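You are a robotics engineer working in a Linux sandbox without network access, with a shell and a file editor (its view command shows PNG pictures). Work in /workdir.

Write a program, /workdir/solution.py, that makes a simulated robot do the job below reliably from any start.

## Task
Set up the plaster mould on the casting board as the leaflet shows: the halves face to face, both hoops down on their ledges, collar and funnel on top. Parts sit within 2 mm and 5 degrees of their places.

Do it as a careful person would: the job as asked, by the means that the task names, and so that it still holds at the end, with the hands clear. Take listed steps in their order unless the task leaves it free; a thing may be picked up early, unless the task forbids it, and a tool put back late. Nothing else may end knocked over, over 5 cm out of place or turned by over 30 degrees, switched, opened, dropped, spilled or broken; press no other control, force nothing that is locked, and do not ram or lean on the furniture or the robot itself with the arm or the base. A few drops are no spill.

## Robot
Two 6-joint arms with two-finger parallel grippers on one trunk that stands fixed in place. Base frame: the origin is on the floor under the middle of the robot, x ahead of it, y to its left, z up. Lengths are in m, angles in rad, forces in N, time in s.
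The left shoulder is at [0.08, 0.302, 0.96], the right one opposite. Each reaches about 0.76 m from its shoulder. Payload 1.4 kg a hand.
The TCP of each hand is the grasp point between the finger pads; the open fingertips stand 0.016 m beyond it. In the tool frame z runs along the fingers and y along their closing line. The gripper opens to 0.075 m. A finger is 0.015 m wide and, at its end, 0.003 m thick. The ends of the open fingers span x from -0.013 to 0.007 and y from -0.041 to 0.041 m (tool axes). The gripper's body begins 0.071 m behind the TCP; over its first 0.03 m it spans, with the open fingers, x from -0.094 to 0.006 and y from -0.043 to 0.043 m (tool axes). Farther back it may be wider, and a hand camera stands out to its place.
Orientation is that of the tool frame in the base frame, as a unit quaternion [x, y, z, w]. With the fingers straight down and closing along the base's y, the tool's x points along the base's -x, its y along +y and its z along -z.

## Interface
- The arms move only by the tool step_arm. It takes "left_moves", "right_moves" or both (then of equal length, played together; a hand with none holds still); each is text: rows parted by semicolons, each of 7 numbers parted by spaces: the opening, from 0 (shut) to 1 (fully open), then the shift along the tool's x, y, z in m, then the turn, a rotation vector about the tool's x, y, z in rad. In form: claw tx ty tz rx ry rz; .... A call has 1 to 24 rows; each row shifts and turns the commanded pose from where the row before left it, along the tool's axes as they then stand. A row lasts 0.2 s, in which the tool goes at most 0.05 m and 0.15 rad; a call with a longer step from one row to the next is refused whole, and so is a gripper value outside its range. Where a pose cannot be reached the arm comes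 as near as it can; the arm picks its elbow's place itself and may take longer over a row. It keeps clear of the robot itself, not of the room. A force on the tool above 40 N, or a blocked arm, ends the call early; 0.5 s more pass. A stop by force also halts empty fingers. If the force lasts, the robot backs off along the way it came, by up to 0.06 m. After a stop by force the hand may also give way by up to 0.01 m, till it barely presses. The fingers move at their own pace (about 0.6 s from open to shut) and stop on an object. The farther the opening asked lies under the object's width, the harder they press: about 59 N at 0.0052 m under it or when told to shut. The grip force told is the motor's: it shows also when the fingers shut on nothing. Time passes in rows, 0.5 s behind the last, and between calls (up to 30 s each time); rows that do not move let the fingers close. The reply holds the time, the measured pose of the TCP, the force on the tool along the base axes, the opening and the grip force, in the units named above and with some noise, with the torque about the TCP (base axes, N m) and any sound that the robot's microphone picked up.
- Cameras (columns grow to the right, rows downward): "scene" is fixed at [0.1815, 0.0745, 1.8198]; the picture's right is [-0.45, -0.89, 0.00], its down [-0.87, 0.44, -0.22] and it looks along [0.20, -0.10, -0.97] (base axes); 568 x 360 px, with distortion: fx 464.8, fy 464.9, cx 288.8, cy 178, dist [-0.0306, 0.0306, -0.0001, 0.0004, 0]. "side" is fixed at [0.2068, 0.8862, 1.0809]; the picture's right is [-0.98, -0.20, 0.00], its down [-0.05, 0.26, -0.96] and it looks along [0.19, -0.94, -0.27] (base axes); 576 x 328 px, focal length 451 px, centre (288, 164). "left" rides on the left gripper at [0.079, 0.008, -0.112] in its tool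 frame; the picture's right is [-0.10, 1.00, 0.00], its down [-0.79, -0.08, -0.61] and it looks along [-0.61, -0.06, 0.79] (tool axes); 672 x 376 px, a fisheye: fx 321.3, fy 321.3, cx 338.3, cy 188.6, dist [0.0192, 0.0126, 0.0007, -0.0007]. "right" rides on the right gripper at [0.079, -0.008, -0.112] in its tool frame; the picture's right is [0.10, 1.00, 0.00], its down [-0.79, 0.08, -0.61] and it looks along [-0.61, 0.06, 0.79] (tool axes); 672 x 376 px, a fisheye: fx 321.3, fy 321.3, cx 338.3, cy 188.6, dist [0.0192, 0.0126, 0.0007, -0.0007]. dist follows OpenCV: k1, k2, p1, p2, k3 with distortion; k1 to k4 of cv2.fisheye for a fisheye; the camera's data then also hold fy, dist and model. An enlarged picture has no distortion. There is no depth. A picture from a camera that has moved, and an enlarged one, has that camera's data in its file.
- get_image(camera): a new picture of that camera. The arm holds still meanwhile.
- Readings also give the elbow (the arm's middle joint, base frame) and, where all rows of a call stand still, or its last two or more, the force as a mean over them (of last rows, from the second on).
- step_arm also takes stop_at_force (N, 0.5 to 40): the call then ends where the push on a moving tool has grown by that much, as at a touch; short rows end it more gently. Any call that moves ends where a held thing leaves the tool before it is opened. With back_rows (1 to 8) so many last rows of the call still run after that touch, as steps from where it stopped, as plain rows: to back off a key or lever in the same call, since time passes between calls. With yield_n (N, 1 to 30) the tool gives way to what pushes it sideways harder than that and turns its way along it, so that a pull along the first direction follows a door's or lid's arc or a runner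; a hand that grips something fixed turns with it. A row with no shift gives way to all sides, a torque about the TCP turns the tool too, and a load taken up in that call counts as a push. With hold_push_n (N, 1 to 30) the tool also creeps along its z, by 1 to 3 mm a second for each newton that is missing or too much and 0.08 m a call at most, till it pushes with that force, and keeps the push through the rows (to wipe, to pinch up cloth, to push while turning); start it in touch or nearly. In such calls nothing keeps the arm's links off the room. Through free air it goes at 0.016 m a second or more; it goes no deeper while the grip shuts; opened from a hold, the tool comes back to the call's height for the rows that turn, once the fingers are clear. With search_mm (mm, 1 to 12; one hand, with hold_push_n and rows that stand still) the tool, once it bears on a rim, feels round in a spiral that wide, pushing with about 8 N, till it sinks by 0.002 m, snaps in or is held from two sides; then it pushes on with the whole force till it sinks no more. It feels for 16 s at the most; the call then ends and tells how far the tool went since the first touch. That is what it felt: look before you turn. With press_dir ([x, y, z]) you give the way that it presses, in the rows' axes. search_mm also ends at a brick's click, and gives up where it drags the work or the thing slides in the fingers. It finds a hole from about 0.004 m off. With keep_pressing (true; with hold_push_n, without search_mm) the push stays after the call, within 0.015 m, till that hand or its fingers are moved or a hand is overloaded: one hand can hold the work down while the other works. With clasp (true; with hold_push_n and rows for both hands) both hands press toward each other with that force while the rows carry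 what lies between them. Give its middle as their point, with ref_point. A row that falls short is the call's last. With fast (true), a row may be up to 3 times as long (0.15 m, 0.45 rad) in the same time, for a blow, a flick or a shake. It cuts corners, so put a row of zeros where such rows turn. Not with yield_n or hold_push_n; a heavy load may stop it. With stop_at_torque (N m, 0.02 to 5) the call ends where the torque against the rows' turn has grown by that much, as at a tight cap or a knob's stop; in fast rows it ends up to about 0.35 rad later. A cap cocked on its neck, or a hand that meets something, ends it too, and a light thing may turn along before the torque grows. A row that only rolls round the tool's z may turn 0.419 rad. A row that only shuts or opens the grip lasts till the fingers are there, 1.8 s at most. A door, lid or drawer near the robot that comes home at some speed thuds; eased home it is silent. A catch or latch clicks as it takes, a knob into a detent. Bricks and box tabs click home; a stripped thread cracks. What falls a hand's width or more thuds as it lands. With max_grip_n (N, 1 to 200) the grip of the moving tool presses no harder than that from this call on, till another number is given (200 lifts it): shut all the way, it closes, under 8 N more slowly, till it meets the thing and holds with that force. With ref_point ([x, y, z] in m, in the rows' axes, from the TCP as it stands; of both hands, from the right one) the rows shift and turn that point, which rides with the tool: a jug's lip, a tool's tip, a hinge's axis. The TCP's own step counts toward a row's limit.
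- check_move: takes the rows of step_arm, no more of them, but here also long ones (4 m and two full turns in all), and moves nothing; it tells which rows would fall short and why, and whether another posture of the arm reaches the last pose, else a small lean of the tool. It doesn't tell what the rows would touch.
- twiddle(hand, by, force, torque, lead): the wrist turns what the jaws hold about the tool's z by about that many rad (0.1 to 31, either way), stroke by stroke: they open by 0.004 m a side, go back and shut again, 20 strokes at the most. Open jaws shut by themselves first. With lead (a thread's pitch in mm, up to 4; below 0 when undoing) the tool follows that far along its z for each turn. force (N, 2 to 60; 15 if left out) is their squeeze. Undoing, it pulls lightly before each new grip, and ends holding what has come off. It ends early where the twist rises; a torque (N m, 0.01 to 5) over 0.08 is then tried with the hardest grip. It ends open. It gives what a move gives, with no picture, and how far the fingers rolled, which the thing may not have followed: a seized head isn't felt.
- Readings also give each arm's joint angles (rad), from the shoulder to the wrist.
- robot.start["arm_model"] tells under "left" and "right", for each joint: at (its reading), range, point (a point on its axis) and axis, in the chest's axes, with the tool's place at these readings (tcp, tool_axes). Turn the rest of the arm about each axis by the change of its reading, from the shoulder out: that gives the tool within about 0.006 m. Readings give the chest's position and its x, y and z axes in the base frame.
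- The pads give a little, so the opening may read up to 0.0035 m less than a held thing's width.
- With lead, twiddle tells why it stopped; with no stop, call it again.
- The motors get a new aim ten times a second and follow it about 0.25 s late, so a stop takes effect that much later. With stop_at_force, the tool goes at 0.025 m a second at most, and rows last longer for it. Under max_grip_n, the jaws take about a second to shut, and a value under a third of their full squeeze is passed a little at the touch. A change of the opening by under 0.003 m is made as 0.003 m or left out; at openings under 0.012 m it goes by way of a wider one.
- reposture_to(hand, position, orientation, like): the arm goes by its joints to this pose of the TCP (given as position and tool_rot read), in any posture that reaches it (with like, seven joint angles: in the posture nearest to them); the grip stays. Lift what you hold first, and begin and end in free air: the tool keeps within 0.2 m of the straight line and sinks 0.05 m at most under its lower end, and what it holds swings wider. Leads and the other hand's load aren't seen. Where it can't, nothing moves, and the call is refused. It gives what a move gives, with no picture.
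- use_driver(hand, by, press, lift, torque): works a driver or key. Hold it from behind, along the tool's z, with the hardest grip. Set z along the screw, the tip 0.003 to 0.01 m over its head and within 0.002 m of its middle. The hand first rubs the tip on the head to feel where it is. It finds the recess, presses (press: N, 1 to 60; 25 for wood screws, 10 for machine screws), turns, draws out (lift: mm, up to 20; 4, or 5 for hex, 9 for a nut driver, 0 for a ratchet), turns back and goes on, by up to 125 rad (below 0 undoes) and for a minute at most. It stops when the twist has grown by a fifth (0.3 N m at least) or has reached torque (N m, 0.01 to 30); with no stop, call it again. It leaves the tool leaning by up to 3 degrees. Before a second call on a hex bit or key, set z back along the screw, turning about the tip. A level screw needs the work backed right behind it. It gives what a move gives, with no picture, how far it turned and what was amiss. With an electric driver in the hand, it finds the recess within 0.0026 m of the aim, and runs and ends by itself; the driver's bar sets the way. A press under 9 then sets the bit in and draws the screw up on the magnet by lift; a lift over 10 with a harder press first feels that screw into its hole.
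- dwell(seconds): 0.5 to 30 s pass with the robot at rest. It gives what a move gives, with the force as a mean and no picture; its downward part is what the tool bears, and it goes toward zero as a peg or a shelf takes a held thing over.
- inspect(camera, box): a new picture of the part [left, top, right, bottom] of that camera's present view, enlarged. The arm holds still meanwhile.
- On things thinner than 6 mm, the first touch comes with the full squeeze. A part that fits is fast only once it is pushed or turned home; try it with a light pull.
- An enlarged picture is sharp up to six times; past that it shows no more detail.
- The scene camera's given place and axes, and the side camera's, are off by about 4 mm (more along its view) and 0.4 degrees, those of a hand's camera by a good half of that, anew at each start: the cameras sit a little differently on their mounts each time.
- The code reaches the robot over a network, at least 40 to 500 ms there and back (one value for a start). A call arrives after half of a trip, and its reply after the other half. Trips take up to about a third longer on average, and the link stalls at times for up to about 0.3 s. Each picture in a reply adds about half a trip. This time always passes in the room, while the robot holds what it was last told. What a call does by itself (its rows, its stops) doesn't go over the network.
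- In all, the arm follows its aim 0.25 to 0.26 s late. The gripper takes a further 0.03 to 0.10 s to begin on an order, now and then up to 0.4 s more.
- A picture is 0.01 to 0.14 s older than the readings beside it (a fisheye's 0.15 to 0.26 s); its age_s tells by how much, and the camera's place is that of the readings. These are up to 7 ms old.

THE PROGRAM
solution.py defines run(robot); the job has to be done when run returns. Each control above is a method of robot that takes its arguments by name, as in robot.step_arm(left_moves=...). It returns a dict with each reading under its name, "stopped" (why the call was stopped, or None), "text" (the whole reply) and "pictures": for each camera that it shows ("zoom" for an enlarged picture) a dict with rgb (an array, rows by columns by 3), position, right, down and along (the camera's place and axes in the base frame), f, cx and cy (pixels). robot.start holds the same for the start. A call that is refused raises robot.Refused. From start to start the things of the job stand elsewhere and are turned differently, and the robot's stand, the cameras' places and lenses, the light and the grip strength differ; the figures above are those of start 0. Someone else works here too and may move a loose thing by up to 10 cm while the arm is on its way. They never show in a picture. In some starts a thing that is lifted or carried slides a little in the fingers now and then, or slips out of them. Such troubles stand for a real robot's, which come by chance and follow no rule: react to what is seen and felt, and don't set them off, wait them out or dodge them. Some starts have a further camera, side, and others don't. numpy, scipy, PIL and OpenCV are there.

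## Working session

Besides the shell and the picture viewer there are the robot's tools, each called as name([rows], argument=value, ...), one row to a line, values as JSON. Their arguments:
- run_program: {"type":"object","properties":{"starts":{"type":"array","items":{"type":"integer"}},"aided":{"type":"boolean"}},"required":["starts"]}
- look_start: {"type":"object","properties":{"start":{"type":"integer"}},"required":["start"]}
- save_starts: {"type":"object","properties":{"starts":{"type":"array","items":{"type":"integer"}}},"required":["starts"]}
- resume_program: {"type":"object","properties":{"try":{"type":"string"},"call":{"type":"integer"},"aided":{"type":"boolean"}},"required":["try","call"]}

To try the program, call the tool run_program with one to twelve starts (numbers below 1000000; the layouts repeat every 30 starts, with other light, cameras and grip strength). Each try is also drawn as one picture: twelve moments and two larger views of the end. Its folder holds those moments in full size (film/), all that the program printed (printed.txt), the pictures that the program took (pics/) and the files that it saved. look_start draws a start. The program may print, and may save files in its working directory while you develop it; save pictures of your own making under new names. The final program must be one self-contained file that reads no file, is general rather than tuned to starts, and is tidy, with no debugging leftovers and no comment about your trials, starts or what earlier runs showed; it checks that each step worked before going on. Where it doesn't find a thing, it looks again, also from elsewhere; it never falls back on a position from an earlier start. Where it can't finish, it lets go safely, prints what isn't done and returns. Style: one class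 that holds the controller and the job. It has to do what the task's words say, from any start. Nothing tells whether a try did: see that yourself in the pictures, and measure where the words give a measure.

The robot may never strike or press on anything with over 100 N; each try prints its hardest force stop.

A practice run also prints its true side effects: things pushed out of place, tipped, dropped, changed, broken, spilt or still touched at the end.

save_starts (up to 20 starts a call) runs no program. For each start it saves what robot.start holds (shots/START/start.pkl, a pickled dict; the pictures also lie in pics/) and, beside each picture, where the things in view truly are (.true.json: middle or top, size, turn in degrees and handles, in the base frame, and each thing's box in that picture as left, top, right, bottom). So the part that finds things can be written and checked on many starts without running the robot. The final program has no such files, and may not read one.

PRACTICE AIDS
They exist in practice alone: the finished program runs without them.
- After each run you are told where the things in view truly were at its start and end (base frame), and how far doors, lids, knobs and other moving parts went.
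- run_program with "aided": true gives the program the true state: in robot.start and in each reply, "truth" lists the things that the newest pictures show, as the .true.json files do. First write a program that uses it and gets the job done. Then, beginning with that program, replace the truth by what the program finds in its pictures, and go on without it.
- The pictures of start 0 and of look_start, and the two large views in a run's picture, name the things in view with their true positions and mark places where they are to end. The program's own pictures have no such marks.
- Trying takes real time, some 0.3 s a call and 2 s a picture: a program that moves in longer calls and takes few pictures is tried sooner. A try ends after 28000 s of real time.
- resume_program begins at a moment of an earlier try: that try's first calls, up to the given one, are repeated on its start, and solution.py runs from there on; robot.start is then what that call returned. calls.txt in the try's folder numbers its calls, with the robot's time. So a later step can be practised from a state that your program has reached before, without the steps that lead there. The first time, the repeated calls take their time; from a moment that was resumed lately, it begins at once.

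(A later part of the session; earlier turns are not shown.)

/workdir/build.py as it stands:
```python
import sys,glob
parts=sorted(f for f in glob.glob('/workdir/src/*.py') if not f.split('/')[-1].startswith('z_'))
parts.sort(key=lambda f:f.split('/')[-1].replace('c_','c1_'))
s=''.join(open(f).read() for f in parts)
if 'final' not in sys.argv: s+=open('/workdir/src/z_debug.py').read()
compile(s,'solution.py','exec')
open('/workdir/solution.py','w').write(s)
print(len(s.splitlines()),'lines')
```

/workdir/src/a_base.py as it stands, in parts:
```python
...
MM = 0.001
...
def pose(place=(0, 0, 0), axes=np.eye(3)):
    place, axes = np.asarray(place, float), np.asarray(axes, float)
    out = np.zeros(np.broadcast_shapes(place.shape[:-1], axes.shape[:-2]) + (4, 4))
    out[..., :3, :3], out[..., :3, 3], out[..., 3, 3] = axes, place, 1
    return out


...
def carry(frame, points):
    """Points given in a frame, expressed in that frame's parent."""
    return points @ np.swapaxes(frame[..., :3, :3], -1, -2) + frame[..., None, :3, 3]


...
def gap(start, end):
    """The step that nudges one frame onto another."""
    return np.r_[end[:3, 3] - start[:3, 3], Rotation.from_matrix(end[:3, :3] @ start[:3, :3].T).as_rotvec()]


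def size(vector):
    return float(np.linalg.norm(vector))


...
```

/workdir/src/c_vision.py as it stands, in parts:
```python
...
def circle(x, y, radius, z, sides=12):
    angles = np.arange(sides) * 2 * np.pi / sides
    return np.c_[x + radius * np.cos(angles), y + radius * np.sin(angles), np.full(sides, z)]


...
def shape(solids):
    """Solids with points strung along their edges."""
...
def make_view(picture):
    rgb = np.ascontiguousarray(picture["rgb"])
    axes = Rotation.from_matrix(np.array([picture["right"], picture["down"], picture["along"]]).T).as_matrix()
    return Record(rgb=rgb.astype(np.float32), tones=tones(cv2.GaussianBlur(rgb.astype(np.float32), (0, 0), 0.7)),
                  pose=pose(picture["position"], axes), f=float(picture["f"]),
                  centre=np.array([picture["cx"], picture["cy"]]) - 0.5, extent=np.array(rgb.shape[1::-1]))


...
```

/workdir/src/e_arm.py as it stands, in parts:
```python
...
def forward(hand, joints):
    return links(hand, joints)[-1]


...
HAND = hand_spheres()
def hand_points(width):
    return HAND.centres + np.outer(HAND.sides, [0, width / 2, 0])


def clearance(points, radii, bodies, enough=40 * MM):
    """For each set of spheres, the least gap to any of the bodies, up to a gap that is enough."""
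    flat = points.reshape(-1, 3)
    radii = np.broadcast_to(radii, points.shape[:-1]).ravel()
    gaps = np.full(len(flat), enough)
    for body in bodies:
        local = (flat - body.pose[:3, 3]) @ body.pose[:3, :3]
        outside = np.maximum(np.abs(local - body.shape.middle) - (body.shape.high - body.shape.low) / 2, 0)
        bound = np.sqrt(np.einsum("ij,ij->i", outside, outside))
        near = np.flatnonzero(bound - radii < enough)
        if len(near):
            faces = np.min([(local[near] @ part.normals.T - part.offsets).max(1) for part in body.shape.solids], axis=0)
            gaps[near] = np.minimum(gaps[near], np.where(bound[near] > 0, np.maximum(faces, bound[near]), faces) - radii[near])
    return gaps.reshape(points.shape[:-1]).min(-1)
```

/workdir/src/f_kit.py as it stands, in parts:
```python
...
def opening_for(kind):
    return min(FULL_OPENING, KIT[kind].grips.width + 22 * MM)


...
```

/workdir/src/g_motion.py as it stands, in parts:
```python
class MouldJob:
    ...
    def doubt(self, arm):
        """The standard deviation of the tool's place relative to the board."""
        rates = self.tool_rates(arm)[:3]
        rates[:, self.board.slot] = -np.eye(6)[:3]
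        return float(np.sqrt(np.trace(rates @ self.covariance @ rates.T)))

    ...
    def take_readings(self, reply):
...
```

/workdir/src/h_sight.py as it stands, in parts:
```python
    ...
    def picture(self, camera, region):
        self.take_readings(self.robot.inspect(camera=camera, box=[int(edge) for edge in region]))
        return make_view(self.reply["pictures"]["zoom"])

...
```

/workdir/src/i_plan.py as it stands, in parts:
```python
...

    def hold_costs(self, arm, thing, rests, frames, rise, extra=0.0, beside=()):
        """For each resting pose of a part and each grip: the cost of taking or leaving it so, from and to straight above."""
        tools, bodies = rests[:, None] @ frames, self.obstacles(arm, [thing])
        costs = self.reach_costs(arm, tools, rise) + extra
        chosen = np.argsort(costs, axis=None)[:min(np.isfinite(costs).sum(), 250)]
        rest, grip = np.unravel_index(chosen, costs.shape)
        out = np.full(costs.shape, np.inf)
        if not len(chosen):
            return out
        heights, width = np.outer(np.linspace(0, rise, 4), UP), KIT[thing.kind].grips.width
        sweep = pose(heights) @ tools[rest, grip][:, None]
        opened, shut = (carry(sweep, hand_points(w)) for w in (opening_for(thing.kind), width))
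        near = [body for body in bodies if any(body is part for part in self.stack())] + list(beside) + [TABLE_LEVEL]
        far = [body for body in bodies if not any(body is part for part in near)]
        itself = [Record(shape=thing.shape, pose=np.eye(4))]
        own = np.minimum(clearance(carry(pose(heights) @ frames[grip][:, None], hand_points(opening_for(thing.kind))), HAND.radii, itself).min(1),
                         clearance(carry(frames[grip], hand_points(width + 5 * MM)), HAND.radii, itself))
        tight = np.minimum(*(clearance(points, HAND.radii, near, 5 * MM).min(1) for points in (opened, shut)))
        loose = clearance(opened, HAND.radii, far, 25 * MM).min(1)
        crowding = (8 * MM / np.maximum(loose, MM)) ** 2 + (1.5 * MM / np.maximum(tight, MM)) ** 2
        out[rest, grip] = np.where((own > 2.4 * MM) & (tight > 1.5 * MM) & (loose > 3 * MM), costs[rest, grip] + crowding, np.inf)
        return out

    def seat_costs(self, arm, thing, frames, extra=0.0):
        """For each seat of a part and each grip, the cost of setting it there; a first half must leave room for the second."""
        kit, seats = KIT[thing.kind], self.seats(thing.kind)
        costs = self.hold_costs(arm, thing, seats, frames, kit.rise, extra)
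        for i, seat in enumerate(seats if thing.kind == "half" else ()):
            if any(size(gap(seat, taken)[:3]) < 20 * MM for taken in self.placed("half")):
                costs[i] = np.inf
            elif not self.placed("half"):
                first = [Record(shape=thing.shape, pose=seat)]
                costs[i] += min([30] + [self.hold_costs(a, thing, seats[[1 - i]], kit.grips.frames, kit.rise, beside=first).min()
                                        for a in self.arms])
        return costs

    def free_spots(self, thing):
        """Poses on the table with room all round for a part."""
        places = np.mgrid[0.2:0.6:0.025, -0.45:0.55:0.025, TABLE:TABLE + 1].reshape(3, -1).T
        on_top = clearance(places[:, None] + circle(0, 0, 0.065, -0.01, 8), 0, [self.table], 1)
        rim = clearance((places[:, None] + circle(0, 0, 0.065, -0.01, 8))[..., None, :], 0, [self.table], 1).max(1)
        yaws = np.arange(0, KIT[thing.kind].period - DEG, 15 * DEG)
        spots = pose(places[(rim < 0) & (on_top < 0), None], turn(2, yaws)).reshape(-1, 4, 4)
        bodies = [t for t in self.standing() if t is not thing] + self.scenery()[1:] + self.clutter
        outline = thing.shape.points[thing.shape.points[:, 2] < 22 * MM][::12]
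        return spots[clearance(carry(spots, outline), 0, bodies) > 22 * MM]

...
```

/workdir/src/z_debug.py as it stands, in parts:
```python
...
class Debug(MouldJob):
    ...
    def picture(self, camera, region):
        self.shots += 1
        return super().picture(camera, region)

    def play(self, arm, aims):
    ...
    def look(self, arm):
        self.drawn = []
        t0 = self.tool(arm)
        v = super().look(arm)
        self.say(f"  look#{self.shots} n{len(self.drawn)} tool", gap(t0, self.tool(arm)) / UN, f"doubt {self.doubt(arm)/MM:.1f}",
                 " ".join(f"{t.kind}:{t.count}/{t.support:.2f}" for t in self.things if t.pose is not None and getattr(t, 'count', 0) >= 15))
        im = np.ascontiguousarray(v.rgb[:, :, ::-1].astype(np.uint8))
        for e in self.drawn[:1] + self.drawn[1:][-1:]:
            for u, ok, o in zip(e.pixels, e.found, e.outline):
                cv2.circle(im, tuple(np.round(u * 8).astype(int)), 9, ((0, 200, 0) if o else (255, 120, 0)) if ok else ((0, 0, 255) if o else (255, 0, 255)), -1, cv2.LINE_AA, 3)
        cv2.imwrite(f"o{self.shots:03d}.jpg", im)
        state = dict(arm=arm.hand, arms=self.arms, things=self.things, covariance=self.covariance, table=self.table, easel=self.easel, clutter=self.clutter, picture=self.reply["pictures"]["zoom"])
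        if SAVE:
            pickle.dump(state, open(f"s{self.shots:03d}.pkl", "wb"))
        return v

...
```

```bash
cd /workdir && python3 - <<'E'
s=open('src/e_arm.py').read()
a=s.index('def clearance')
s=s[:a]+'''def clearance(points, radii, bodies, enough=40 * MM):
    """For each set of spheres, the least gap to any of the bodies, up to a gap that is enough."""
    flat = points.reshape(-1, 3)
    radii = np.broadcast_to(radii, points.shape[:-1]).ravel()
    gaps = np.full(len(flat), float(enough))
    lows, highs = (np.ascontiguousarray(flat.T + sign * (radii + enough)) for sign in (-1, 1))
    for body in bodies:
        corners = carry(body.pose, body.shape.corners)
        near = np.flatnonzero(((lows < corners.max(0)[:, None]) & (highs > corners.min(0)[:, None])).all(0))
        local = (flat[near] - body.pose[:3, 3]) @ body.pose[:3, :3]
        faces = np.min([(part.normals @ local.T - part.offsets[:, None]).max(0) for part in body.shape.solids], axis=0)
        gaps[near] = np.minimum(gaps[near], faces - radii[near])
    return gaps.reshape(points.shape[:-1]).min(-1)
'''
open('src/e_arm.py','w').write(s)
s=open('src/i_plan.py').read()
s=s.replace('''        on_top = clearance(places[:, None] + circle(0, 0, 0.065, -0.01, 8), 0, [self.table], 1)
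        rim = clearance((places[:, None] + circle(0, 0, 0.065, -0.01, 8))[..., None, :], 0, [self.table], 1).max(1)
''','''        on_top = clearance((places[:, None] + circle(0, 0, 0.06, -0.01, 8))[..., None, :], 0, [self.table]).max(1) < 0
''').replace('places[(rim < 0) & (on_top < 0), None]','places[on_top, None]')
s=s.replace('''    def hold_costs(self, arm, thing, rests, frames, rise, extra=0.0, beside=()):''','''    def hold_costs(self, arm, thing, rests, frames, rise, extra=0.0, beside=(), most=200):''').replace('sum(), 250)]','sum(), most)]').replace('beside=first).min()','beside=first, most=60).min()')
s=s.replace('''hand_points(opening_for(thing.kind))), HAND.radii, itself).min(1),''','''hand_points(opening_for(thing.kind))), HAND.radii, itself, 3 * MM).min(1),''').replace("HAND.radii, itself))","HAND.radii, itself, 3 * MM))")
open('src/i_plan.py','w').write(s)
E
python3 build.py; export OMP_NUM_THREADS=1 OPENBLAS_NUM_THREADS=1; (python3 t_plan.py $(seq 0 14) > /tmp/p1 2>&1 & python3 t_plan.py $(seq 15 29) > /tmp/p2 2>&1; wait; cat /tmp/p1 /tmp/p2)
```

```text
1508 lines
0 foo L1/6 hal L1/18 **half FAIL take[inf, inf] give[0.2, 1.4]** blu L1/6 red L1/6 col L1/12 fun L1/12 2s
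1 foo>L12/-12 foo L1/12 hal L1/12 hal>R15/54 hal L1/18 blu L1/12 red L1/12 col>R11/18 col L1/12 fun L1/24 3s
2 foo L1/6 hal L1/24 hal>R11/-0 hal L1/18 blu L1/12 **red FAIL take[inf, inf] give[0.3, 2.5]** col L1/18 fun L1/12 2s
3 foo R1/18 hal R1/18 hal>R11/24 hal R1/12 blu L3/36 red L3/36 col R1/12 fun R1/18 2s
4 foo R2/24 hal R3/24 hal R2/36 blu L3/36 red L3/36 col R3/30 fun L2/36 1s
5 foo R2/30 hal R3/36 **half FAIL take[inf, inf] give[inf, 0.7]** blu>L12/6 blu R3/30 red>L15/36 red R3/36 col R3/36 fun R3/42 2s
6 **foot FAIL take[inf, inf] give[0.2, 0.5]** hal L1/18 hal L6/60 blu L1/18 red L1/18 col R3/36 fun L1/18 2s
7 foo L1/12 hal R1/18 **half FAIL take[inf, inf] give[0.3, 0.5]** blu L1/12 red L1/18 col R2/18 fun R1/18 2s
8 foo L1/12 hal L3/36 hal>R10/12 hal L1/18 blu L1/18 **red FAIL take[inf, inf] give[0.4, 1.4]** col L2/30 fun L1/18 2s
9 foo L1/12 hal R1/12 hal>L12/42 hal R1/12 blu L1/12 red L1/12 col R1/12 fun L1/12 2s
10 foo L1/6 hal R2/18 hal R2/24 blu R4/42 red>L11/6 red R1/24 col R1/24 fun L1/18 2s
11 foo R1/-0 hal R1/12 hal>R10/24 hal R1/12 blu L1/12 red L1/12 col R1/12 fun R1/12 3s
12 foo L1/12 hal>R10/12 hal L1/24 hal>R12/30 hal L1/24 blu L1/12 red L1/12 col L2/24 fun L1/18 4s
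13 foo L1/-0 hal>R14/18 hal L5/42 **half FAIL take[inf, inf] give[1.6, inf]** blu L1/18 **red FAIL take[inf, inf] give[0.6, 2.8]** col L2/24 fun L1/24 2s
14 foo L1/12 hal R1/18 hal R1/24 blu L1/12 red L1/12 col R1/18 fun R1/24 1s
15 foo L2/-12 hal R1/12 hal R1/12 blu R2/30 red L4/48 col R1/12 fun R1/18 1s
16 foo L1/12 hal R1/18 hal>R11/18 hal L1/18 blu L1/12 red L1/18 col R1/24 fun R1/24 2s
17 foo L1/6 hal R1/12 hal L3/42 blu L1/6 red L1/6 col L1/6 fun L1/12 2s
18 foo L2/30 hal L4/36 hal L5/48 blu>L16/-12 blu L4/42 red L4/42 col L5/42 fun L2/36 1s
19 foo L1/6 hal R1/18 hal R3/42 blu L1/12 red L1/-0 col R1/12 fun L1/12 1s
20 foo L1/6 hal L1/-0 hal L1/24 blu L1/12 red L1/12 col R4/42 fun L1/12 2s
21 foo L1/12 hal L1/12 hal L6/48 blu L1/18 red L1/18 col R5/48 fun L1/18 1s
Traceback (most recent call last):
  File "/workdir/t_plan.py", line 30, in <module>
    p.thing.pose=job.seats(kind)[i];p.thing.placed=True
                 ~~~~~~~~~~~~~~~^^^
IndexError: index 11 is out of bounds for axis 0 with size 2
```

run_program(starts=[14])

```text
start 14: the program ran to its end; ended at 14 s after 10 calls; force stops 0; side effects: none; picture: runs/010_start14/film.png
truly, at the start (base frame, m): casting board middle [0.453, 0.025, 0.763], turned 29.0 degrees; plaster mould foot middle [0.375, 0.206, 0.763], turned -37.0 degrees; plaster mould half middle [0.476, -0.14, 0.793], turned 36.0 degrees; plaster mould half middle [0.576, -0.248, 0.793], turned 135.0 degrees; blue mould hoop middle [0.294, 0.037, 0.757], turned -107.0 degrees; red mould hoop middle [0.516, 0.199, 0.757], turned -121.0 degrees; plaster mould collar middle [0.398, -0.202, 0.76], turned 91.0 degrees; yellow funnel middle [0.301, -0.205, 0.781], turned -92.0 degrees; funnel holder middle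 [0.301, -0.205, 0.76], turned -92.0 degrees
truly, at the end (base frame, m): casting board middle [0.453, 0.025, 0.763], turned 29.0 degrees; plaster mould foot middle [0.375, 0.206, 0.763], turned -37.0 degrees; plaster mould half middle [0.476, -0.14, 0.793], turned 36.0 degrees; plaster mould half middle [0.576, -0.248, 0.793], turned 135.0 degrees; blue mould hoop middle [0.294, 0.037, 0.757], turned -107.0 degrees; red mould hoop middle [0.516, 0.199, 0.757], turned -121.0 degrees; plaster mould collar middle [0.398, -0.202, 0.76], turned 91.0 degrees; yellow funnel middle [0.301, -0.205, 0.781], turned -92.0 degrees; funnel holder middle [0.301, -0.205, 0.76], turned -92.0 degrees
Traceback (most recent call last):
  File "solution.py", line 1503, in run
    job.run()
    ~~~~~~~^^
  File "solution.py", line 1406, in run
    self.survey()
    ~~~~~~~~~~~^^
  File "solution.py", line 1476, in survey
    self.say("survey", self.shots, "easel", self.easel and (self.easel.pose[:2, 3].round(3), round(heading(self.easel.pose) / DEG)), "clutter", [c.shape.middle[:2].round(2).tolist() for c in self.clutter])
    ~~~~~~~~^^^^^^^^^^^^^^^^^^^^^^^^^^^^^^^^^^^^^^^^^^^^^^^^^^^^^^^^^^^^^^^^^^^^^^^^^^^^^^^^^^^^^^^^^^^^^^^^^^^^^^^^^^^^^^^^^^^^^^^^^^^^^^^^^^^^^^^^^^^^^^^^^^^^^^^^^^^^^^^^^^^^^^^^^^^^^^^^^^^^^^^^^^^^^^^^^
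  File "solution.py", line 1427, in say
    print(f"[{self.reply['t']:6.1f}]", *a, flush=True)
              ~~~~~~~~~~^^^^^
KeyError: 't'

left offsets [0. 0. 0. 0. 0. 0.] base [0. 0. 0. 0. 0. 0.] mount [0. 0. 0. 0. 0. 0.] fr [ 4.18 12.04  8.68  7.14  4.    8.1 ] bias [-0.46  2.41  3.31 -2.15 -7.5  -0.26]
right offsets [0. 0. 0. 0. 0. 0.] base [0. 0. 0. 0. 0. 0.] mount [0. 0. 0. 0. 0. 0.] fr [ 4.05 12.27  9.59  8.51  4.56  7.98] bias [-0.13  1.82  1.03 -1.28 -6.11  0.05]
```

```bash
cd /workdir && python3 - <<'E'
s=open('src/h_sight.py').read()
s=s.replace('''        self.take_readings(self.robot.inspect(camera=camera, box=[int(edge) for edge in region]))
        return make_view(self.reply["pictures"]["zoom"])''','''        return make_view(self.robot.inspect(camera=camera, box=[int(edge) for edge in region])["pictures"]["zoom"])''')
open('src/h_sight.py','w').write(s)
s=open('src/z_debug.py').read()
s=s.replace('''        return super().picture(camera, region)
''','''        v = super().picture(camera, region)
        self.raw = v.pose.copy()
        return v
''').replace('picture=self.reply["pictures"]["zoom"])','view=Record(rgb=v.rgb.astype(np.uint8), f=v.f, centre=v.centre, pose=v.pose))')
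s=s.replace('''f"doubt {self.doubt(arm)/MM:.1f}",''','''f"doubt {self.doubt(arm)/MM:.1f} creep {size(gap(forward(arm.hand, arm.read) @ arm.mount, self.raw)[:3])/MM:.1f}",''')
open('src/z_debug.py','w').write(s)
E
python3 build.py
```

```text
1509 lines
```

run_program(starts=[14])

```text
start 14: the program ran to its end; ended at 228 s after 174 calls; force stops 0; side effects: none; picture: runs/011_start14/film.png
truly, at the start (base frame, m): casting board middle [0.453, 0.025, 0.763], turned 29.0 degrees; plaster mould foot middle [0.375, 0.206, 0.763], turned -37.0 degrees; plaster mould half middle [0.476, -0.14, 0.793], turned 36.0 degrees; plaster mould half middle [0.576, -0.248, 0.793], turned 135.0 degrees; blue mould hoop middle [0.294, 0.037, 0.757], turned -107.0 degrees; red mould hoop middle [0.516, 0.199, 0.757], turned -121.0 degrees; plaster mould collar middle [0.398, -0.202, 0.76], turned 91.0 degrees; yellow funnel middle [0.301, -0.205, 0.781], turned -92.0 degrees; funnel holder middle [0.301, -0.205, 0.76], turned -92.0 degrees
truly, at the end (base frame, m): casting board middle [0.454, 0.025, 0.763], turned 29.0 degrees; plaster mould foot middle [0.454, 0.026, 0.783], turned 29.0 degrees; plaster mould half middle [0.475, 0.037, 0.833], turned 29.0 degrees; plaster mould half middle [0.433, 0.014, 0.833], turned -151.0 degrees; blue mould hoop middle [0.453, 0.025, 0.815], turned -151.0 degrees; red mould hoop middle [0.516, 0.199, 0.757], turned -121.0 degrees; plaster mould collar middle [0.398, -0.202, 0.76], turned 91.0 degrees; yellow funnel middle [0.301, -0.205, 0.781], turned -92.0 degrees; plaster mould leaflet middle [0.754, -0.009, 0.883], turned -85.0 degrees; funnel holder middle [0.301, -0.205, 0.76], turned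 -92.0 degrees
1.   -0.18  0.28 -0.43]
[ 206.6]   look#52 n2 tool [-0.18  0.16 -0.04  0.01  0.03 -0.01] doubt 0.4 creep 1.1 board:173/0.98 half:89/0.97 half:107/0.97 blue:324/0.98 red:98/0.93
[ 213.5]   settle 2.7 -> 1.0 in 4 [ 0.82  0.34 -0.52  0.09 -0.11 -0.02]
[ 213.5]   look#53 n2 tool [-0.09 -0.12  0.43 -0.01  0.01 -0.03] doubt 0.4 creep 1.0 board:179/0.97 foot:37/0.93 half:130/0.90 half:54/0.70 blue:192/0.90 red:92/0.97
[ 214.8]   settle 0.3 -> 0.3 in 0 [ 0.08 -0.14 -0.27  0.01  0.04 -0.08]
[ 214.8]   look#54 n2 tool [ 0.02 -0.07 -0.04 -0.01  0.01  0.01] doubt 0.3 creep 1.2 board:178/0.97 foot:36/0.92 half:129/0.83 half:55/0.71 blue:185/0.90 red:92/0.97
[ 216.4]    descend [-0.47 -0.31 -1.08 -0.04  0.02 -0.01] F [-1.6, -2.1, 0.4]
[ 217.8]    descend [-0.64 -0.56 -0.87  0.02 -0.04 -0.01] F [1.4, 2.2, 0.8]
[ 219.2]    descend [-0.37 -0.4   1.47  0.07 -0.11  0.  ] F [0.0, -0.3, 1.0]
[ 220.8]    descend [-0.29 -0.44  0.7  -0.01 -0.02  0.01] F [0.1, 0.3, 1.1]
[ 222.2]    descend [-0.2  -0.47  1.73  0.1  -0.15  0.02] F [-0.2, 0.9, 1.5]
[ 223.8]    descend [-0.38 -0.68  2.07  0.06 -0.1   0.  ] F [-0.2, 0.6, 1.0]
[ 223.8]   look#55 n2 tool [-0.06  0.06  0.16  0.01  0.    0.01] doubt 0.3 creep 1.0 board:236/0.96 foot:37/0.93 half:67/0.91 blue:101/0.97 red:68/0.89
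[ 223.8]    down [-0.47 -0.51  2.87  0.1  -0.15  0.04] F [-0.2, 0.6, 1.0]
[ 228.2]   look#56 n2 tool [ 0.08  0.17  0.26  0.06 -0.03 -0.02] doubt 0.4 creep 0.7 board:218/0.98 half:109/0.95 half:111/0.95 blue:143/0.90 red:125/0.97
[ 228.2]    seated [-1.2   0.18  2.58  0.18 -0.3   0.05]
Traceback (most recent call last):
  File "solution.py", line 1504, in run
    job.run()
    ~~~~~~~^^
  File "solution.py", line 1407, in run
    self.advance(STEPS[len(self.stack()) - 1])
    ~~~~~~~~~~~~^^^^^^^^^^^^^^^^^^^^^^^^^^^^^^
  File "solution.py", line 1399, in advance
    self.place(arm, int(costs.argmin()))
    ~~~~~~~~~~^^^^^^^^^^^^^^^^^^^^^^^^^^
  File "solution.py", line 1386, in place
    raise RuntimeError(f"the {thing.kind} didn't go home")
RuntimeError: the blue didn't go home

left offsets [ 0.25 -0.94  0.13 -1.86 -1.96  0.39] base [ 5.38 -5.14 -0.42 -0.16 -0.46  1.17] mount [ 2.55  0.71 -0.25 -0.12  0.07  0.02] fr [ 4.79 10.44  5.57 10.41  5.58  5.29] bias [-0.66 -3.73  5.46 -5.78 -2.32 -0.17]
right offsets [-1.83  0.34  0.03  0.74 -1.63  2.42] base [10.55 -8.99 -2.52 -0.12 -0.88  1.11] mount [ 0.99 -3.08 -0.85  0.01  0.08  0.1 ] fr [ 3.81 15.16  7.52  5.03  5.48  4.31] bias [ 0.06 -3.81 -0.7   0.19 -1.7   1.76]
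```

```bash
cd /workdir && cut -c1-190 runs/011_start14/printed.txt | head -95
```

```text
[   9.4] survey 10 easel (array([ 0.66, -0.02]), -85) clutter [[0.88, 0.72], [0.74, 0.73], [0.6, 0.71], [0.6, 0.65], [0.95, -0.01], [0.55, 1.04], [0.28, -0.21], [0.92, 0.28], [0.61, 0.77], [
[   9.4]     board 0.454 0.022 29; holder LOST; foot 0.376 0.203 143; half 0.577 -0.252 135; half 0.476 -0.144 36; blue 0.294 0.034 73; red 0.517 0.196 59; collar 0.398 -0.206 91; funnel LOS
[   9.4] PLAN foot left cost 0.7 lean 12 grip [ 1.66 -0.   21.83] spot None 0.2s
[  20.9]   look#11 n2 tool [ 4.81 -6.52  7.67 -2.83 -2.67  0.84] doubt 1.4 creep 0.0 board:184/0.93 foot:228/0.99 blue:65/0.96 red:110/0.96 collar:18/0.86
[  24.2]   look#12 n2 tool [-1.46  0.09 -1.25 -0.04  0.17 -0.03] doubt 1.3 creep 0.1 board:43/0.59 foot:228/0.99 blue:35/0.92 red:67/0.91
[  25.5]   settle 2.3 -> 0.3 in 1 [ 0.17 -0.11 -0.2  -0.05 -0.1   0.05]
[  28.1]   settle 1.3 -> 0.6 in 1 [-0.23  0.35  0.51 -0.04 -0.06  0.11]
[  28.1]   look#13 n3 tool [ 0.34  0.69  0.2   0.01 -0.03  0.06] doubt 1.3 creep 0.4 board:24/0.41 foot:227/0.99 blue:15/0.83 red:48/0.92
[  32.9]   look#14 n2 tool [-0.37  0.38 -0.31  0.01  0.1  -0.01] doubt 1.3 creep 0.4 board:78/0.77 foot:170/0.98 blue:42/0.93 red:70/0.96
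[  32.9]  picked width 57.6 force 31.4 in-hand off [ 0.2  -0.05  0.08  0.01 -0.1  -0.02]
[  37.7]   look#15 n2 tool [ 0.28  1.71 -0.26  0.2   0.34 -0.01] doubt 0.5 creep 1.0 board:260/0.97 foot:170/0.98 red:93/0.93
[  39.0]   settle 3.7 -> 1.0 in 1 [-0.36  0.18  1.37  0.13 -0.13 -0.19]
[  39.0]   look#16 n2 tool [-0.15 -0.13 -0.33  0.01  0.04 -0.02] doubt 0.5 creep 1.1 board:256/0.98 foot:169/0.98 red:88/0.96
[  45.0]   settle 2.0 -> 0.6 in 4 [ 0.13  0.37 -0.81  0.   -0.02  0.03]
[  45.0]   look#17 n2 tool [ 0.54  0.59  0.34  0.03 -0.    0.03] doubt 0.5 creep 1.1 board:272/0.97 foot:170/0.98 red:79/0.90
[  46.6]    descend [-0.86  0.51 -0.89 -0.11  0.02 -0.03] F [-0.1, 0.1, 0.3]
[  47.8]    descend [ 0.51 -0.03  0.95 -0.04 -0.06 -0.01] F [-4.3, 2.5, -0.8]
[  47.8]   look#18 n2 tool [-0.09  0.01  0.05 -0.01 -0.    0.02] doubt 0.5 creep 0.9 board:278/0.97 foot:169/0.98 red:72/0.93
[  47.8]    down [ 0.29  0.05  1.46 -0.06 -0.06  0.03] F [-4.3, 2.5, -0.8]
[  52.1]   look#19 n2 tool [ 0.08  0.2  -0.58  0.06  0.08  0.04] doubt 0.5 creep 0.9 board:377/0.95 foot:203/0.98 red:73/0.96
[  52.1]    seated [ 0.35 -0.37  0.82  0.14 -0.21  0.1 ]
[  52.1] PLAN half right cost 12.5 lean 24 grip [ 0.25 -0.   73.31] spot (array([0.33, 0.17]), -150) 4.5s
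[  69.5]   look#20 n2 tool [ 4.73 -6.02  6.63  1.5  -1.82 -2.28] doubt 5.3 creep 0.0 half:118/0.82
[  72.7]   look#21 n2 tool [ 2.31 -0.49  1.54  0.87  0.83 -0.2 ] doubt 3.9 creep 0.5 half:179/0.98
[  75.2]   settle 3.3 -> 1.9 in 2 [-1.51 -0.44 -0.84 -0.15  0.39 -0.04]
[  77.8]   settle 3.0 -> 0.7 in 1 [ 0.48 -0.22  0.63 -0.11  0.03  0.02]
[  77.8]   look#22 n2 tool [ 0.26 -0.07  0.04  0.01  0.05  0.  ] doubt 3.8 creep 0.2 half:164/0.98
[  82.7]   look#23 n2 tool [ 0.35 -0.13 -0.28  0.04 -0.02  0.  ] doubt 3.4 creep 0.4 half:130/0.98
[  82.7]  picked width 45.7 force 32.6 in-hand off [-0.81  0.24 -1.67  0.04 -0.14 -0.23]
[  91.1]   look#24 n2 tool [-2.7  -6.09 -4.1  -0.84  0.37 -0.44] doubt 2.0 creep 0.8 board:79/0.90 half:153/0.97 blue:19/0.86 red:56/0.93
[  95.7]   settle 3.4 -> 3.1 in 3 [ 0.69  2.02 -3.46  0.39 -0.17  0.09]
[  99.3]   look#25 n2 tool [ 3.02 -0.62 -4.49 -0.45 -0.78  0.25] doubt 1.3 creep 0.8 board:63/0.92 half:141/0.98 red:121/0.94
[  99.3] PLAN half right cost 1.3 lean 18 grip [-15.47   0.    73.61] spot None 0.6s
[ 104.3]   look#26 n2 tool [ 0.72  1.05 -1.08  0.06  0.35 -0.25] doubt 0.9 creep 1.1 board:127/0.94 foot:73/0.96 half:193/0.98 red:98/0.95
[ 107.5]   look#27 n2 tool [ 0.35 -0.06 -0.24 -0.05  0.02 -0.  ] doubt 0.8 creep 1.1 board:69/0.93 foot:47/0.94 half:203/0.99 red:48/0.92 collar:29/0.91
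[ 108.8]   settle 2.4 -> 1.8 in 1 [ 0.4  -0.91  2.03 -0.24 -0.35 -0.31]
[ 112.3]   settle 1.3 -> 0.7 in 2 [-0.25 -0.45 -0.62 -0.06  0.07 -0.08]
[ 112.3]   look#28 n2 tool [ 0.27  0.05  0.15 -0.03 -0.05 -0.07] doubt 0.7 creep 0.8 board:64/0.94 foot:33/0.92 half:211/0.99 red:37/0.90 collar:44/0.94
[ 117.2]   look#29 n2 tool [-0.28 -0.23 -0.37 -0.06  0.06 -0.  ] doubt 0.8 creep 1.2 board:99/0.90 foot:41/0.93 half:137/0.98 red:96/0.95 collar:30/0.91
[ 117.2]  picked width 45.7 force 32.6 in-hand off [ 2.61 -0.05  1.43  0.06 -0.27 -0.04]
[ 121.1]   look#30 n2 tool [-0.23 -0.21  0.01 -0.07  0.02  0.07] doubt 0.6 creep 1.3 board:193/0.97 foot:76/0.96 half:105/0.97 red:172/0.95
[ 123.3]   settle 2.7 -> 1.7 in 2 [ 1.17 -0.6   1.04  0.1  -0.3  -0.15]
[ 123.3]   look#31 n2 tool [ 0.33 -0.29  0.06 -0.03 -0.05 -0.04] doubt 0.5 creep 1.3 board:191/0.96 foot:77/0.96 half:106/0.96 red:172/0.93
[ 129.5]   settle 3.0 -> 1.0 in 4 [ 0.09 -0.16 -1.78 -0.08  0.09 -0.04]
[ 129.5]   look#32 n2 tool [-0.5   0.23 -0.22 -0.03  0.06  0.03] doubt 0.5 creep 0.9 board:217/0.98 foot:66/0.96 half:99/0.97 red:157/0.94
[ 134.7]   settle 0.9 -> 1.4 in 4 [ 0.77 -0.21 -1.89 -0.16  0.11 -0.13]
[ 134.7]   look#33 n2 tool [ 0.25  0.1   0.63  0.05 -0.09 -0.01] doubt 0.5 creep 0.7 board:215/0.98 foot:66/0.96 half:98/0.97 red:159/0.91
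[ 137.9]   settle 0.9 -> 0.6 in 2 [ 0.2   0.05  0.99  0.05 -0.06  0.03]
[ 137.9]   look#34 n2 tool [-0.12  0.51  0.42  0.05 -0.06  0.09] doubt 0.5 creep 1.3 board:217/0.98 foot:66/0.96 half:98/0.96 red:155/0.97
[ 139.3]    descend [-0.01  0.42  0.63  0.07  0.07  0.1 ] F [0.5, 0.8, -2.7]
[ 140.7]    descend [ 0.34  0.65  2.92  0.19 -0.16  0.08] F [3.9, 3.9, -0.4]
[ 140.7]   look#35 n2 tool [-0.23 -0.26 -0.67 -0.09  0.08  0.  ] doubt 0.5 creep 0.8 board:245/0.98 foot:63/0.95 half:97/0.97 red:150/0.88
[ 140.7]    down [ 0.05  0.4   2.78  0.1  -0.07  0.09] F [3.9, 3.9, -0.4]
[ 144.3]   look#36 n2 tool [ 0.58 -0.38  0.21 -0.01 -0.08 -0.08] doubt 0.6 creep 0.8 board:181/0.96 foot:29/0.91 half:166/0.98 red:161/0.95
[ 144.3]    seated [-0.   -0.45  0.96  0.16 -0.38  0.35]
[ 144.3] PLAN half right cost 1.2 lean 24 grip [ 0.25 -0.   73.31] spot None 0.2s
[ 147.7]   look#37 n2 tool [-0.15 -0.72 -1.98 -0.31  0.01 -0.01] doubt 0.9 creep 1.2 board:82/0.94 half:202/0.99 red:109/0.96
[ 149.6]   look#38 n2 tool [-0.29  0.8  -0.11  0.07 -0.09  0.06] doubt 0.9 creep 1.0 board:73/0.96 half:209/0.99 red:91/0.91
[ 152.1]   settle 6.0 -> 2.9 in 2 [-1.55 -1.1  -3.64 -0.27  0.16  0.12]
[ 156.8]   settle 1.8 -> 2.2 in 3 [-1.22 -1.49 -0.47 -0.33  0.21 -0.02]
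[ 156.8]   look#39 n2 tool [ 0.51 -0.19 -0.54 -0.06 -0.05 -0.03] doubt 0.8 creep 0.9 board:62/0.92 half:219/0.98 red:52/0.95
[ 162.0]   look#40 n2 tool [-0.31 -0.28 -0.49 -0.09  0.06  0.03] doubt 0.9 creep 1.0 board:81/0.96 half:157/0.98 red:70/0.96
[ 162.0]  picked width 45.7 force 31.4 in-hand off [ 4.1  -0.19  0.07  0.02  0.74 -0.2 ]
[ 166.5]   look#41 n2 tool [-0.56 -0.27 -0.15 -0.06  0.06  0.04] doubt 0.6 creep 1.0 board:121/0.98 foot:43/0.91 half:119/0.98 red:138/0.96
[ 167.9]   settle 11.6 -> 0.8 in 1 [ 0.15 -0.21  0.66  0.33 -0.44  0.1 ]
[ 167.9]   look#42 n2 tool [ 0.53 -0.43  0.1  -0.01 -0.05 -0.12] doubt 0.5 creep 1.0 board:111/0.96 foot:57/0.95 half:122/0.97 red:169/0.98
[ 174.1]   settle 4.5 -> 1.2 in 4 [ 0.37  0.75  1.7  -0.01  0.06  0.04]
[ 174.1]   look#43 n2 tool [-0.38  0.49  0.66  0.09  0.    0.05] doubt 0.4 creep 0.8 board:298/0.96 foot:38/0.93 half:100/0.95 half:19/0.86 red:140/0.97
[ 179.2]   settle 0.6 -> 1.3 in 4 [-0.4  -0.78 -1.63 -0.14  0.12 -0.06]
[ 179.2]   look#44 n2 tool [-0.16 -0.49 -0.67 -0.1   0.07 -0.  ] doubt 0.4 creep 1.0 board:294/0.96 foot:41/0.93 half:108/0.92 half:15/0.83 red:143/0.98
[ 180.8]    descend [-1.73 -0.81 -0.58  0.02  0.04 -0.15] F [-1.8, -2.3, -1.1]
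[ 182.0]    descend [-0.43 -0.19  1.63  0.   -0.1   0.1 ] F [-3.1, -1.8, -1.0]
[ 182.0]   look#45 n2 tool [ 0.01 -0.1  -0.08 -0.01  0.   -0.  ] doubt 0.4 creep 0.7 board:307/0.97 foot:36/0.92 half:110/0.97 half:28/0.90 red:145/0.98
[ 182.0]    down [-0.39 -0.21  2.06 -0.   -0.12  0.09] F [-3.1, -1.8, -1.0]
[ 185.7]   look#46 n2 tool [ 0.14  0.44  0.47  0.1  -0.09  0.02] doubt 0.6 creep 0.8 board:100/0.96 half:129/0.98 half:54/0.95 red:165/0.97
[ 185.7]    seated [ 0.18  0.02  1.09 -0.06  0.3   0.11]
[ 185.7] PLAN blue right cost 1.0 lean 18 grip [-2.47  0.   20.61] spot None 0.2s
[ 189.9]   look#47 n2 tool [ 0.2  -2.3  -2.06 -0.36  0.08 -0.18] doubt 0.7 creep 1.7 board:110/0.96 foot:21/0.88 half:45/0.94 blue:385/0.99 red:27/0.90
[ 191.9]   look#48 n2 tool [ 0.04 -0.35 -0.24 -0.06 -0.04  0.02] doubt 0.6 creep 2.0 board:210/0.95 half:21/0.88 blue:381/0.99
[ 191.9]   settle 1.4 -> 1.4 in 0 [-0.99  0.5  -0.56 -0.06  0.3   0.04]
[ 195.7]   settle 1.9 -> 0.6 in 2 [-0.01 -0.51 -0.22 -0.07 -0.09 -0.04]
[ 195.7]   look#49 n2 tool [ 0.02 -0.49 -0.34 -0.08  0.01 -0.03] doubt 0.6 creep 1.4 board:109/0.91 blue:378/0.99
[ 200.5]   look#50 n2 tool [-0.38  0.32  0.05  0.03  0.02  0.08] doubt 0.6 creep 1.5 board:213/0.96 half:27/0.90 blue:327/0.99 red:73/0.96
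[ 200.5]  picked width 58.1 force 31.5 in-hand off [ 0.15  0.03  0.39 -0.02 -0.12 -0.04]
[ 205.2]   look#51 n2 tool [ 0.27  0.47  0.62  0.12 -0.13 -0.05] doubt 0.5 creep 1.5 board:154/0.97 half:83/0.97 half:101/0.96 blue:320/0.98 red:103/0.89
[ 206.6]   settle 4.5 -> 1.3 in 1 [ 0.05 -0.79 -1.   -0.18  0.28 -0.43]
[ 206.6]   look#52 n2 tool [-0.18  0.16 -0.04  0.01  0.03 -0.01] doubt 0.4 creep 1.1 board:173/0.98 half:89/0.97 half:107/0.97 blue:324/0.98 red:98/0.93
[ 213.5]   settle 2.7 -> 1.0 in 4 [ 0.82  0.34 -0.52  0.09 -0.11 -0.02]
[ 213.5]   look#53 n2 tool [-0.09 -0.12  0.43 -0.01  0.01 -0.03] doubt 0.4 creep 1.0 board:179/0.97 foot:37/0.93 half:130/0.90 half:54/0.70 blue:192/0.90 red:92/0.97
[ 214.8]   settle 0.3 -> 0.3 in 0 [ 0.08 -0.14 -0.27  0.01  0.04 -0.08]
[ 214.8]   look#54 n2 tool [ 0.02 -0.07 -0.04 -0.01  0.01  0.01] doubt 0.3 creep 1.2 board:178/0.97 foot:36/0.92 half:129/0.83 half:55/0.71 blue:185/0.90 red:92/0.97
[ 216.4]    descend [-0.47 -0.31 -1.08 -0.04  0.02 -0.01] F [-1.6, -2.1, 0.4]
[ 217.8]    descend [-0.64 -0.56 -0.87  0.02 -0.04 -0.01] F [1.4, 2.2, 0.8]
[ 219.2]    descend [-0.37 -0.4   1.47  0.07 -0.11  0.  ] F [0.0, -0.3, 1.0]
[ 220.8]    descend [-0.29 -0.44  0.7  -0.01 -0.02  0.01] F [0.1, 0.3, 1.1]
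```

```bash
cd /workdir && wc -l src/*.py && cat src/a_base.py src/b_paints.py
```

```text
   74 src/a_base.py
   13 src/b_paints.py
  116 src/c2_search.py
  289 src/c_vision.py
   58 src/d_shapes.py
  148 src/e_arm.py
   58 src/f_kit.py
  213 src/g_motion.py
  196 src/h_sight.py
  118 src/i_plan.py
  130 src/j_job.py
   96 src/z_debug.py
 1509 total
"""Sets up the plaster mould on its casting board: foot, both halves, blue hoop, red hoop, collar, funnel."""
from types import SimpleNamespace as Record

import cv2
import numpy as np
from scipy.spatial.transform import Rotation

MM = 0.001
DEG = np.pi / 180
TABLE = 0.75
UP = np.array([0.0, 0.0, 1.0])


# ---------------------------------------------------------------- poses

def turn(axis, angle):
    """Rotation matrices about a coordinate axis (0, 1 or 2), for one angle or an array of them."""
    angle = np.asarray(angle, float)
    i, j = (axis + 1) % 3, (axis + 2) % 3
    out = np.zeros(angle.shape + (3, 3))
    out[..., axis, axis] = 1
    out[..., i, i] = out[..., j, j] = np.cos(angle)
    out[..., j, i] = np.sin(angle)
    out[..., i, j] = -np.sin(angle)
    return out


def pose(place=(0, 0, 0), axes=np.eye(3)):
    place, axes = np.asarray(place, float), np.asarray(axes, float)
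    out = np.zeros(np.broadcast_shapes(place.shape[:-1], axes.shape[:-2]) + (4, 4))
    out[..., :3, :3], out[..., :3, 3], out[..., 3, 3] = axes, place, 1
    return out


def inverse(frame):
    return np.linalg.inv(frame)


def carry(frame, points):
    """Points given in a frame, expressed in that frame's parent."""
    return points @ np.swapaxes(frame[..., :3, :3], -1, -2) + frame[..., None, :3, 3]


def shifted(frame, by):
    out = frame.copy()
    out[..., :3, 3] += by
    return out


def nudged(frame, step):
    """A frame shifted by step[:3] and turned about its own origin by step[3:], both along the parent's axes."""
    return pose(frame[:3, 3] + step[:3], Rotation.from_rotvec(step[3:]).as_matrix() @ frame[:3, :3])


def gap(start, end):
    """The step that nudges one frame onto another."""
    return np.r_[end[:3, 3] - start[:3, 3], Rotation.from_matrix(end[:3, :3] @ start[:3, :3].T).as_rotvec()]


def size(vector):
    return float(np.linalg.norm(vector))


def heading(frame):
    return float(np.arctan2(frame[1, 0], frame[0, 0]))


def tilt(frame):
    return float(np.arccos(np.clip(frame[2, 2], -1, 1)))



def levelled(frame, height):
    return pose([*frame[:2, 3], height], turn(2, heading(frame)))

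# ---------------------------------------------------------------- how things look

COLOURS = {"table": (180, 148, 106), "board": (104, 79, 59), "cleat": (190, 160, 116), "plaster": (200, 191, 175),
           "blue": (76, 98, 143), "red": (178, 76, 62), "yellow": (170, 128, 30), "holder": (110, 88, 58),
           "paper": (195, 186, 166), "finger": (55, 53, 51), "unknown": (115, 114, 104)}
PAINTS = list(COLOURS)
CREASED = [PAINTS.index(name) for name in ("plaster", "blue", "red")]
CREASE_STEP = 0.2
TONE_SPREAD = np.array([0.3, 0.12, 0.07])
LABEL_SPREAD = np.array([0.25, 0.09, 0.06])
EDGE_SPACING = 1.5 * MM
EASEL_WIDTH, EASEL_DEPTH, EASEL_HEIGHT, CLUTTER_HEIGHT = 422, 145, 265, 100
```

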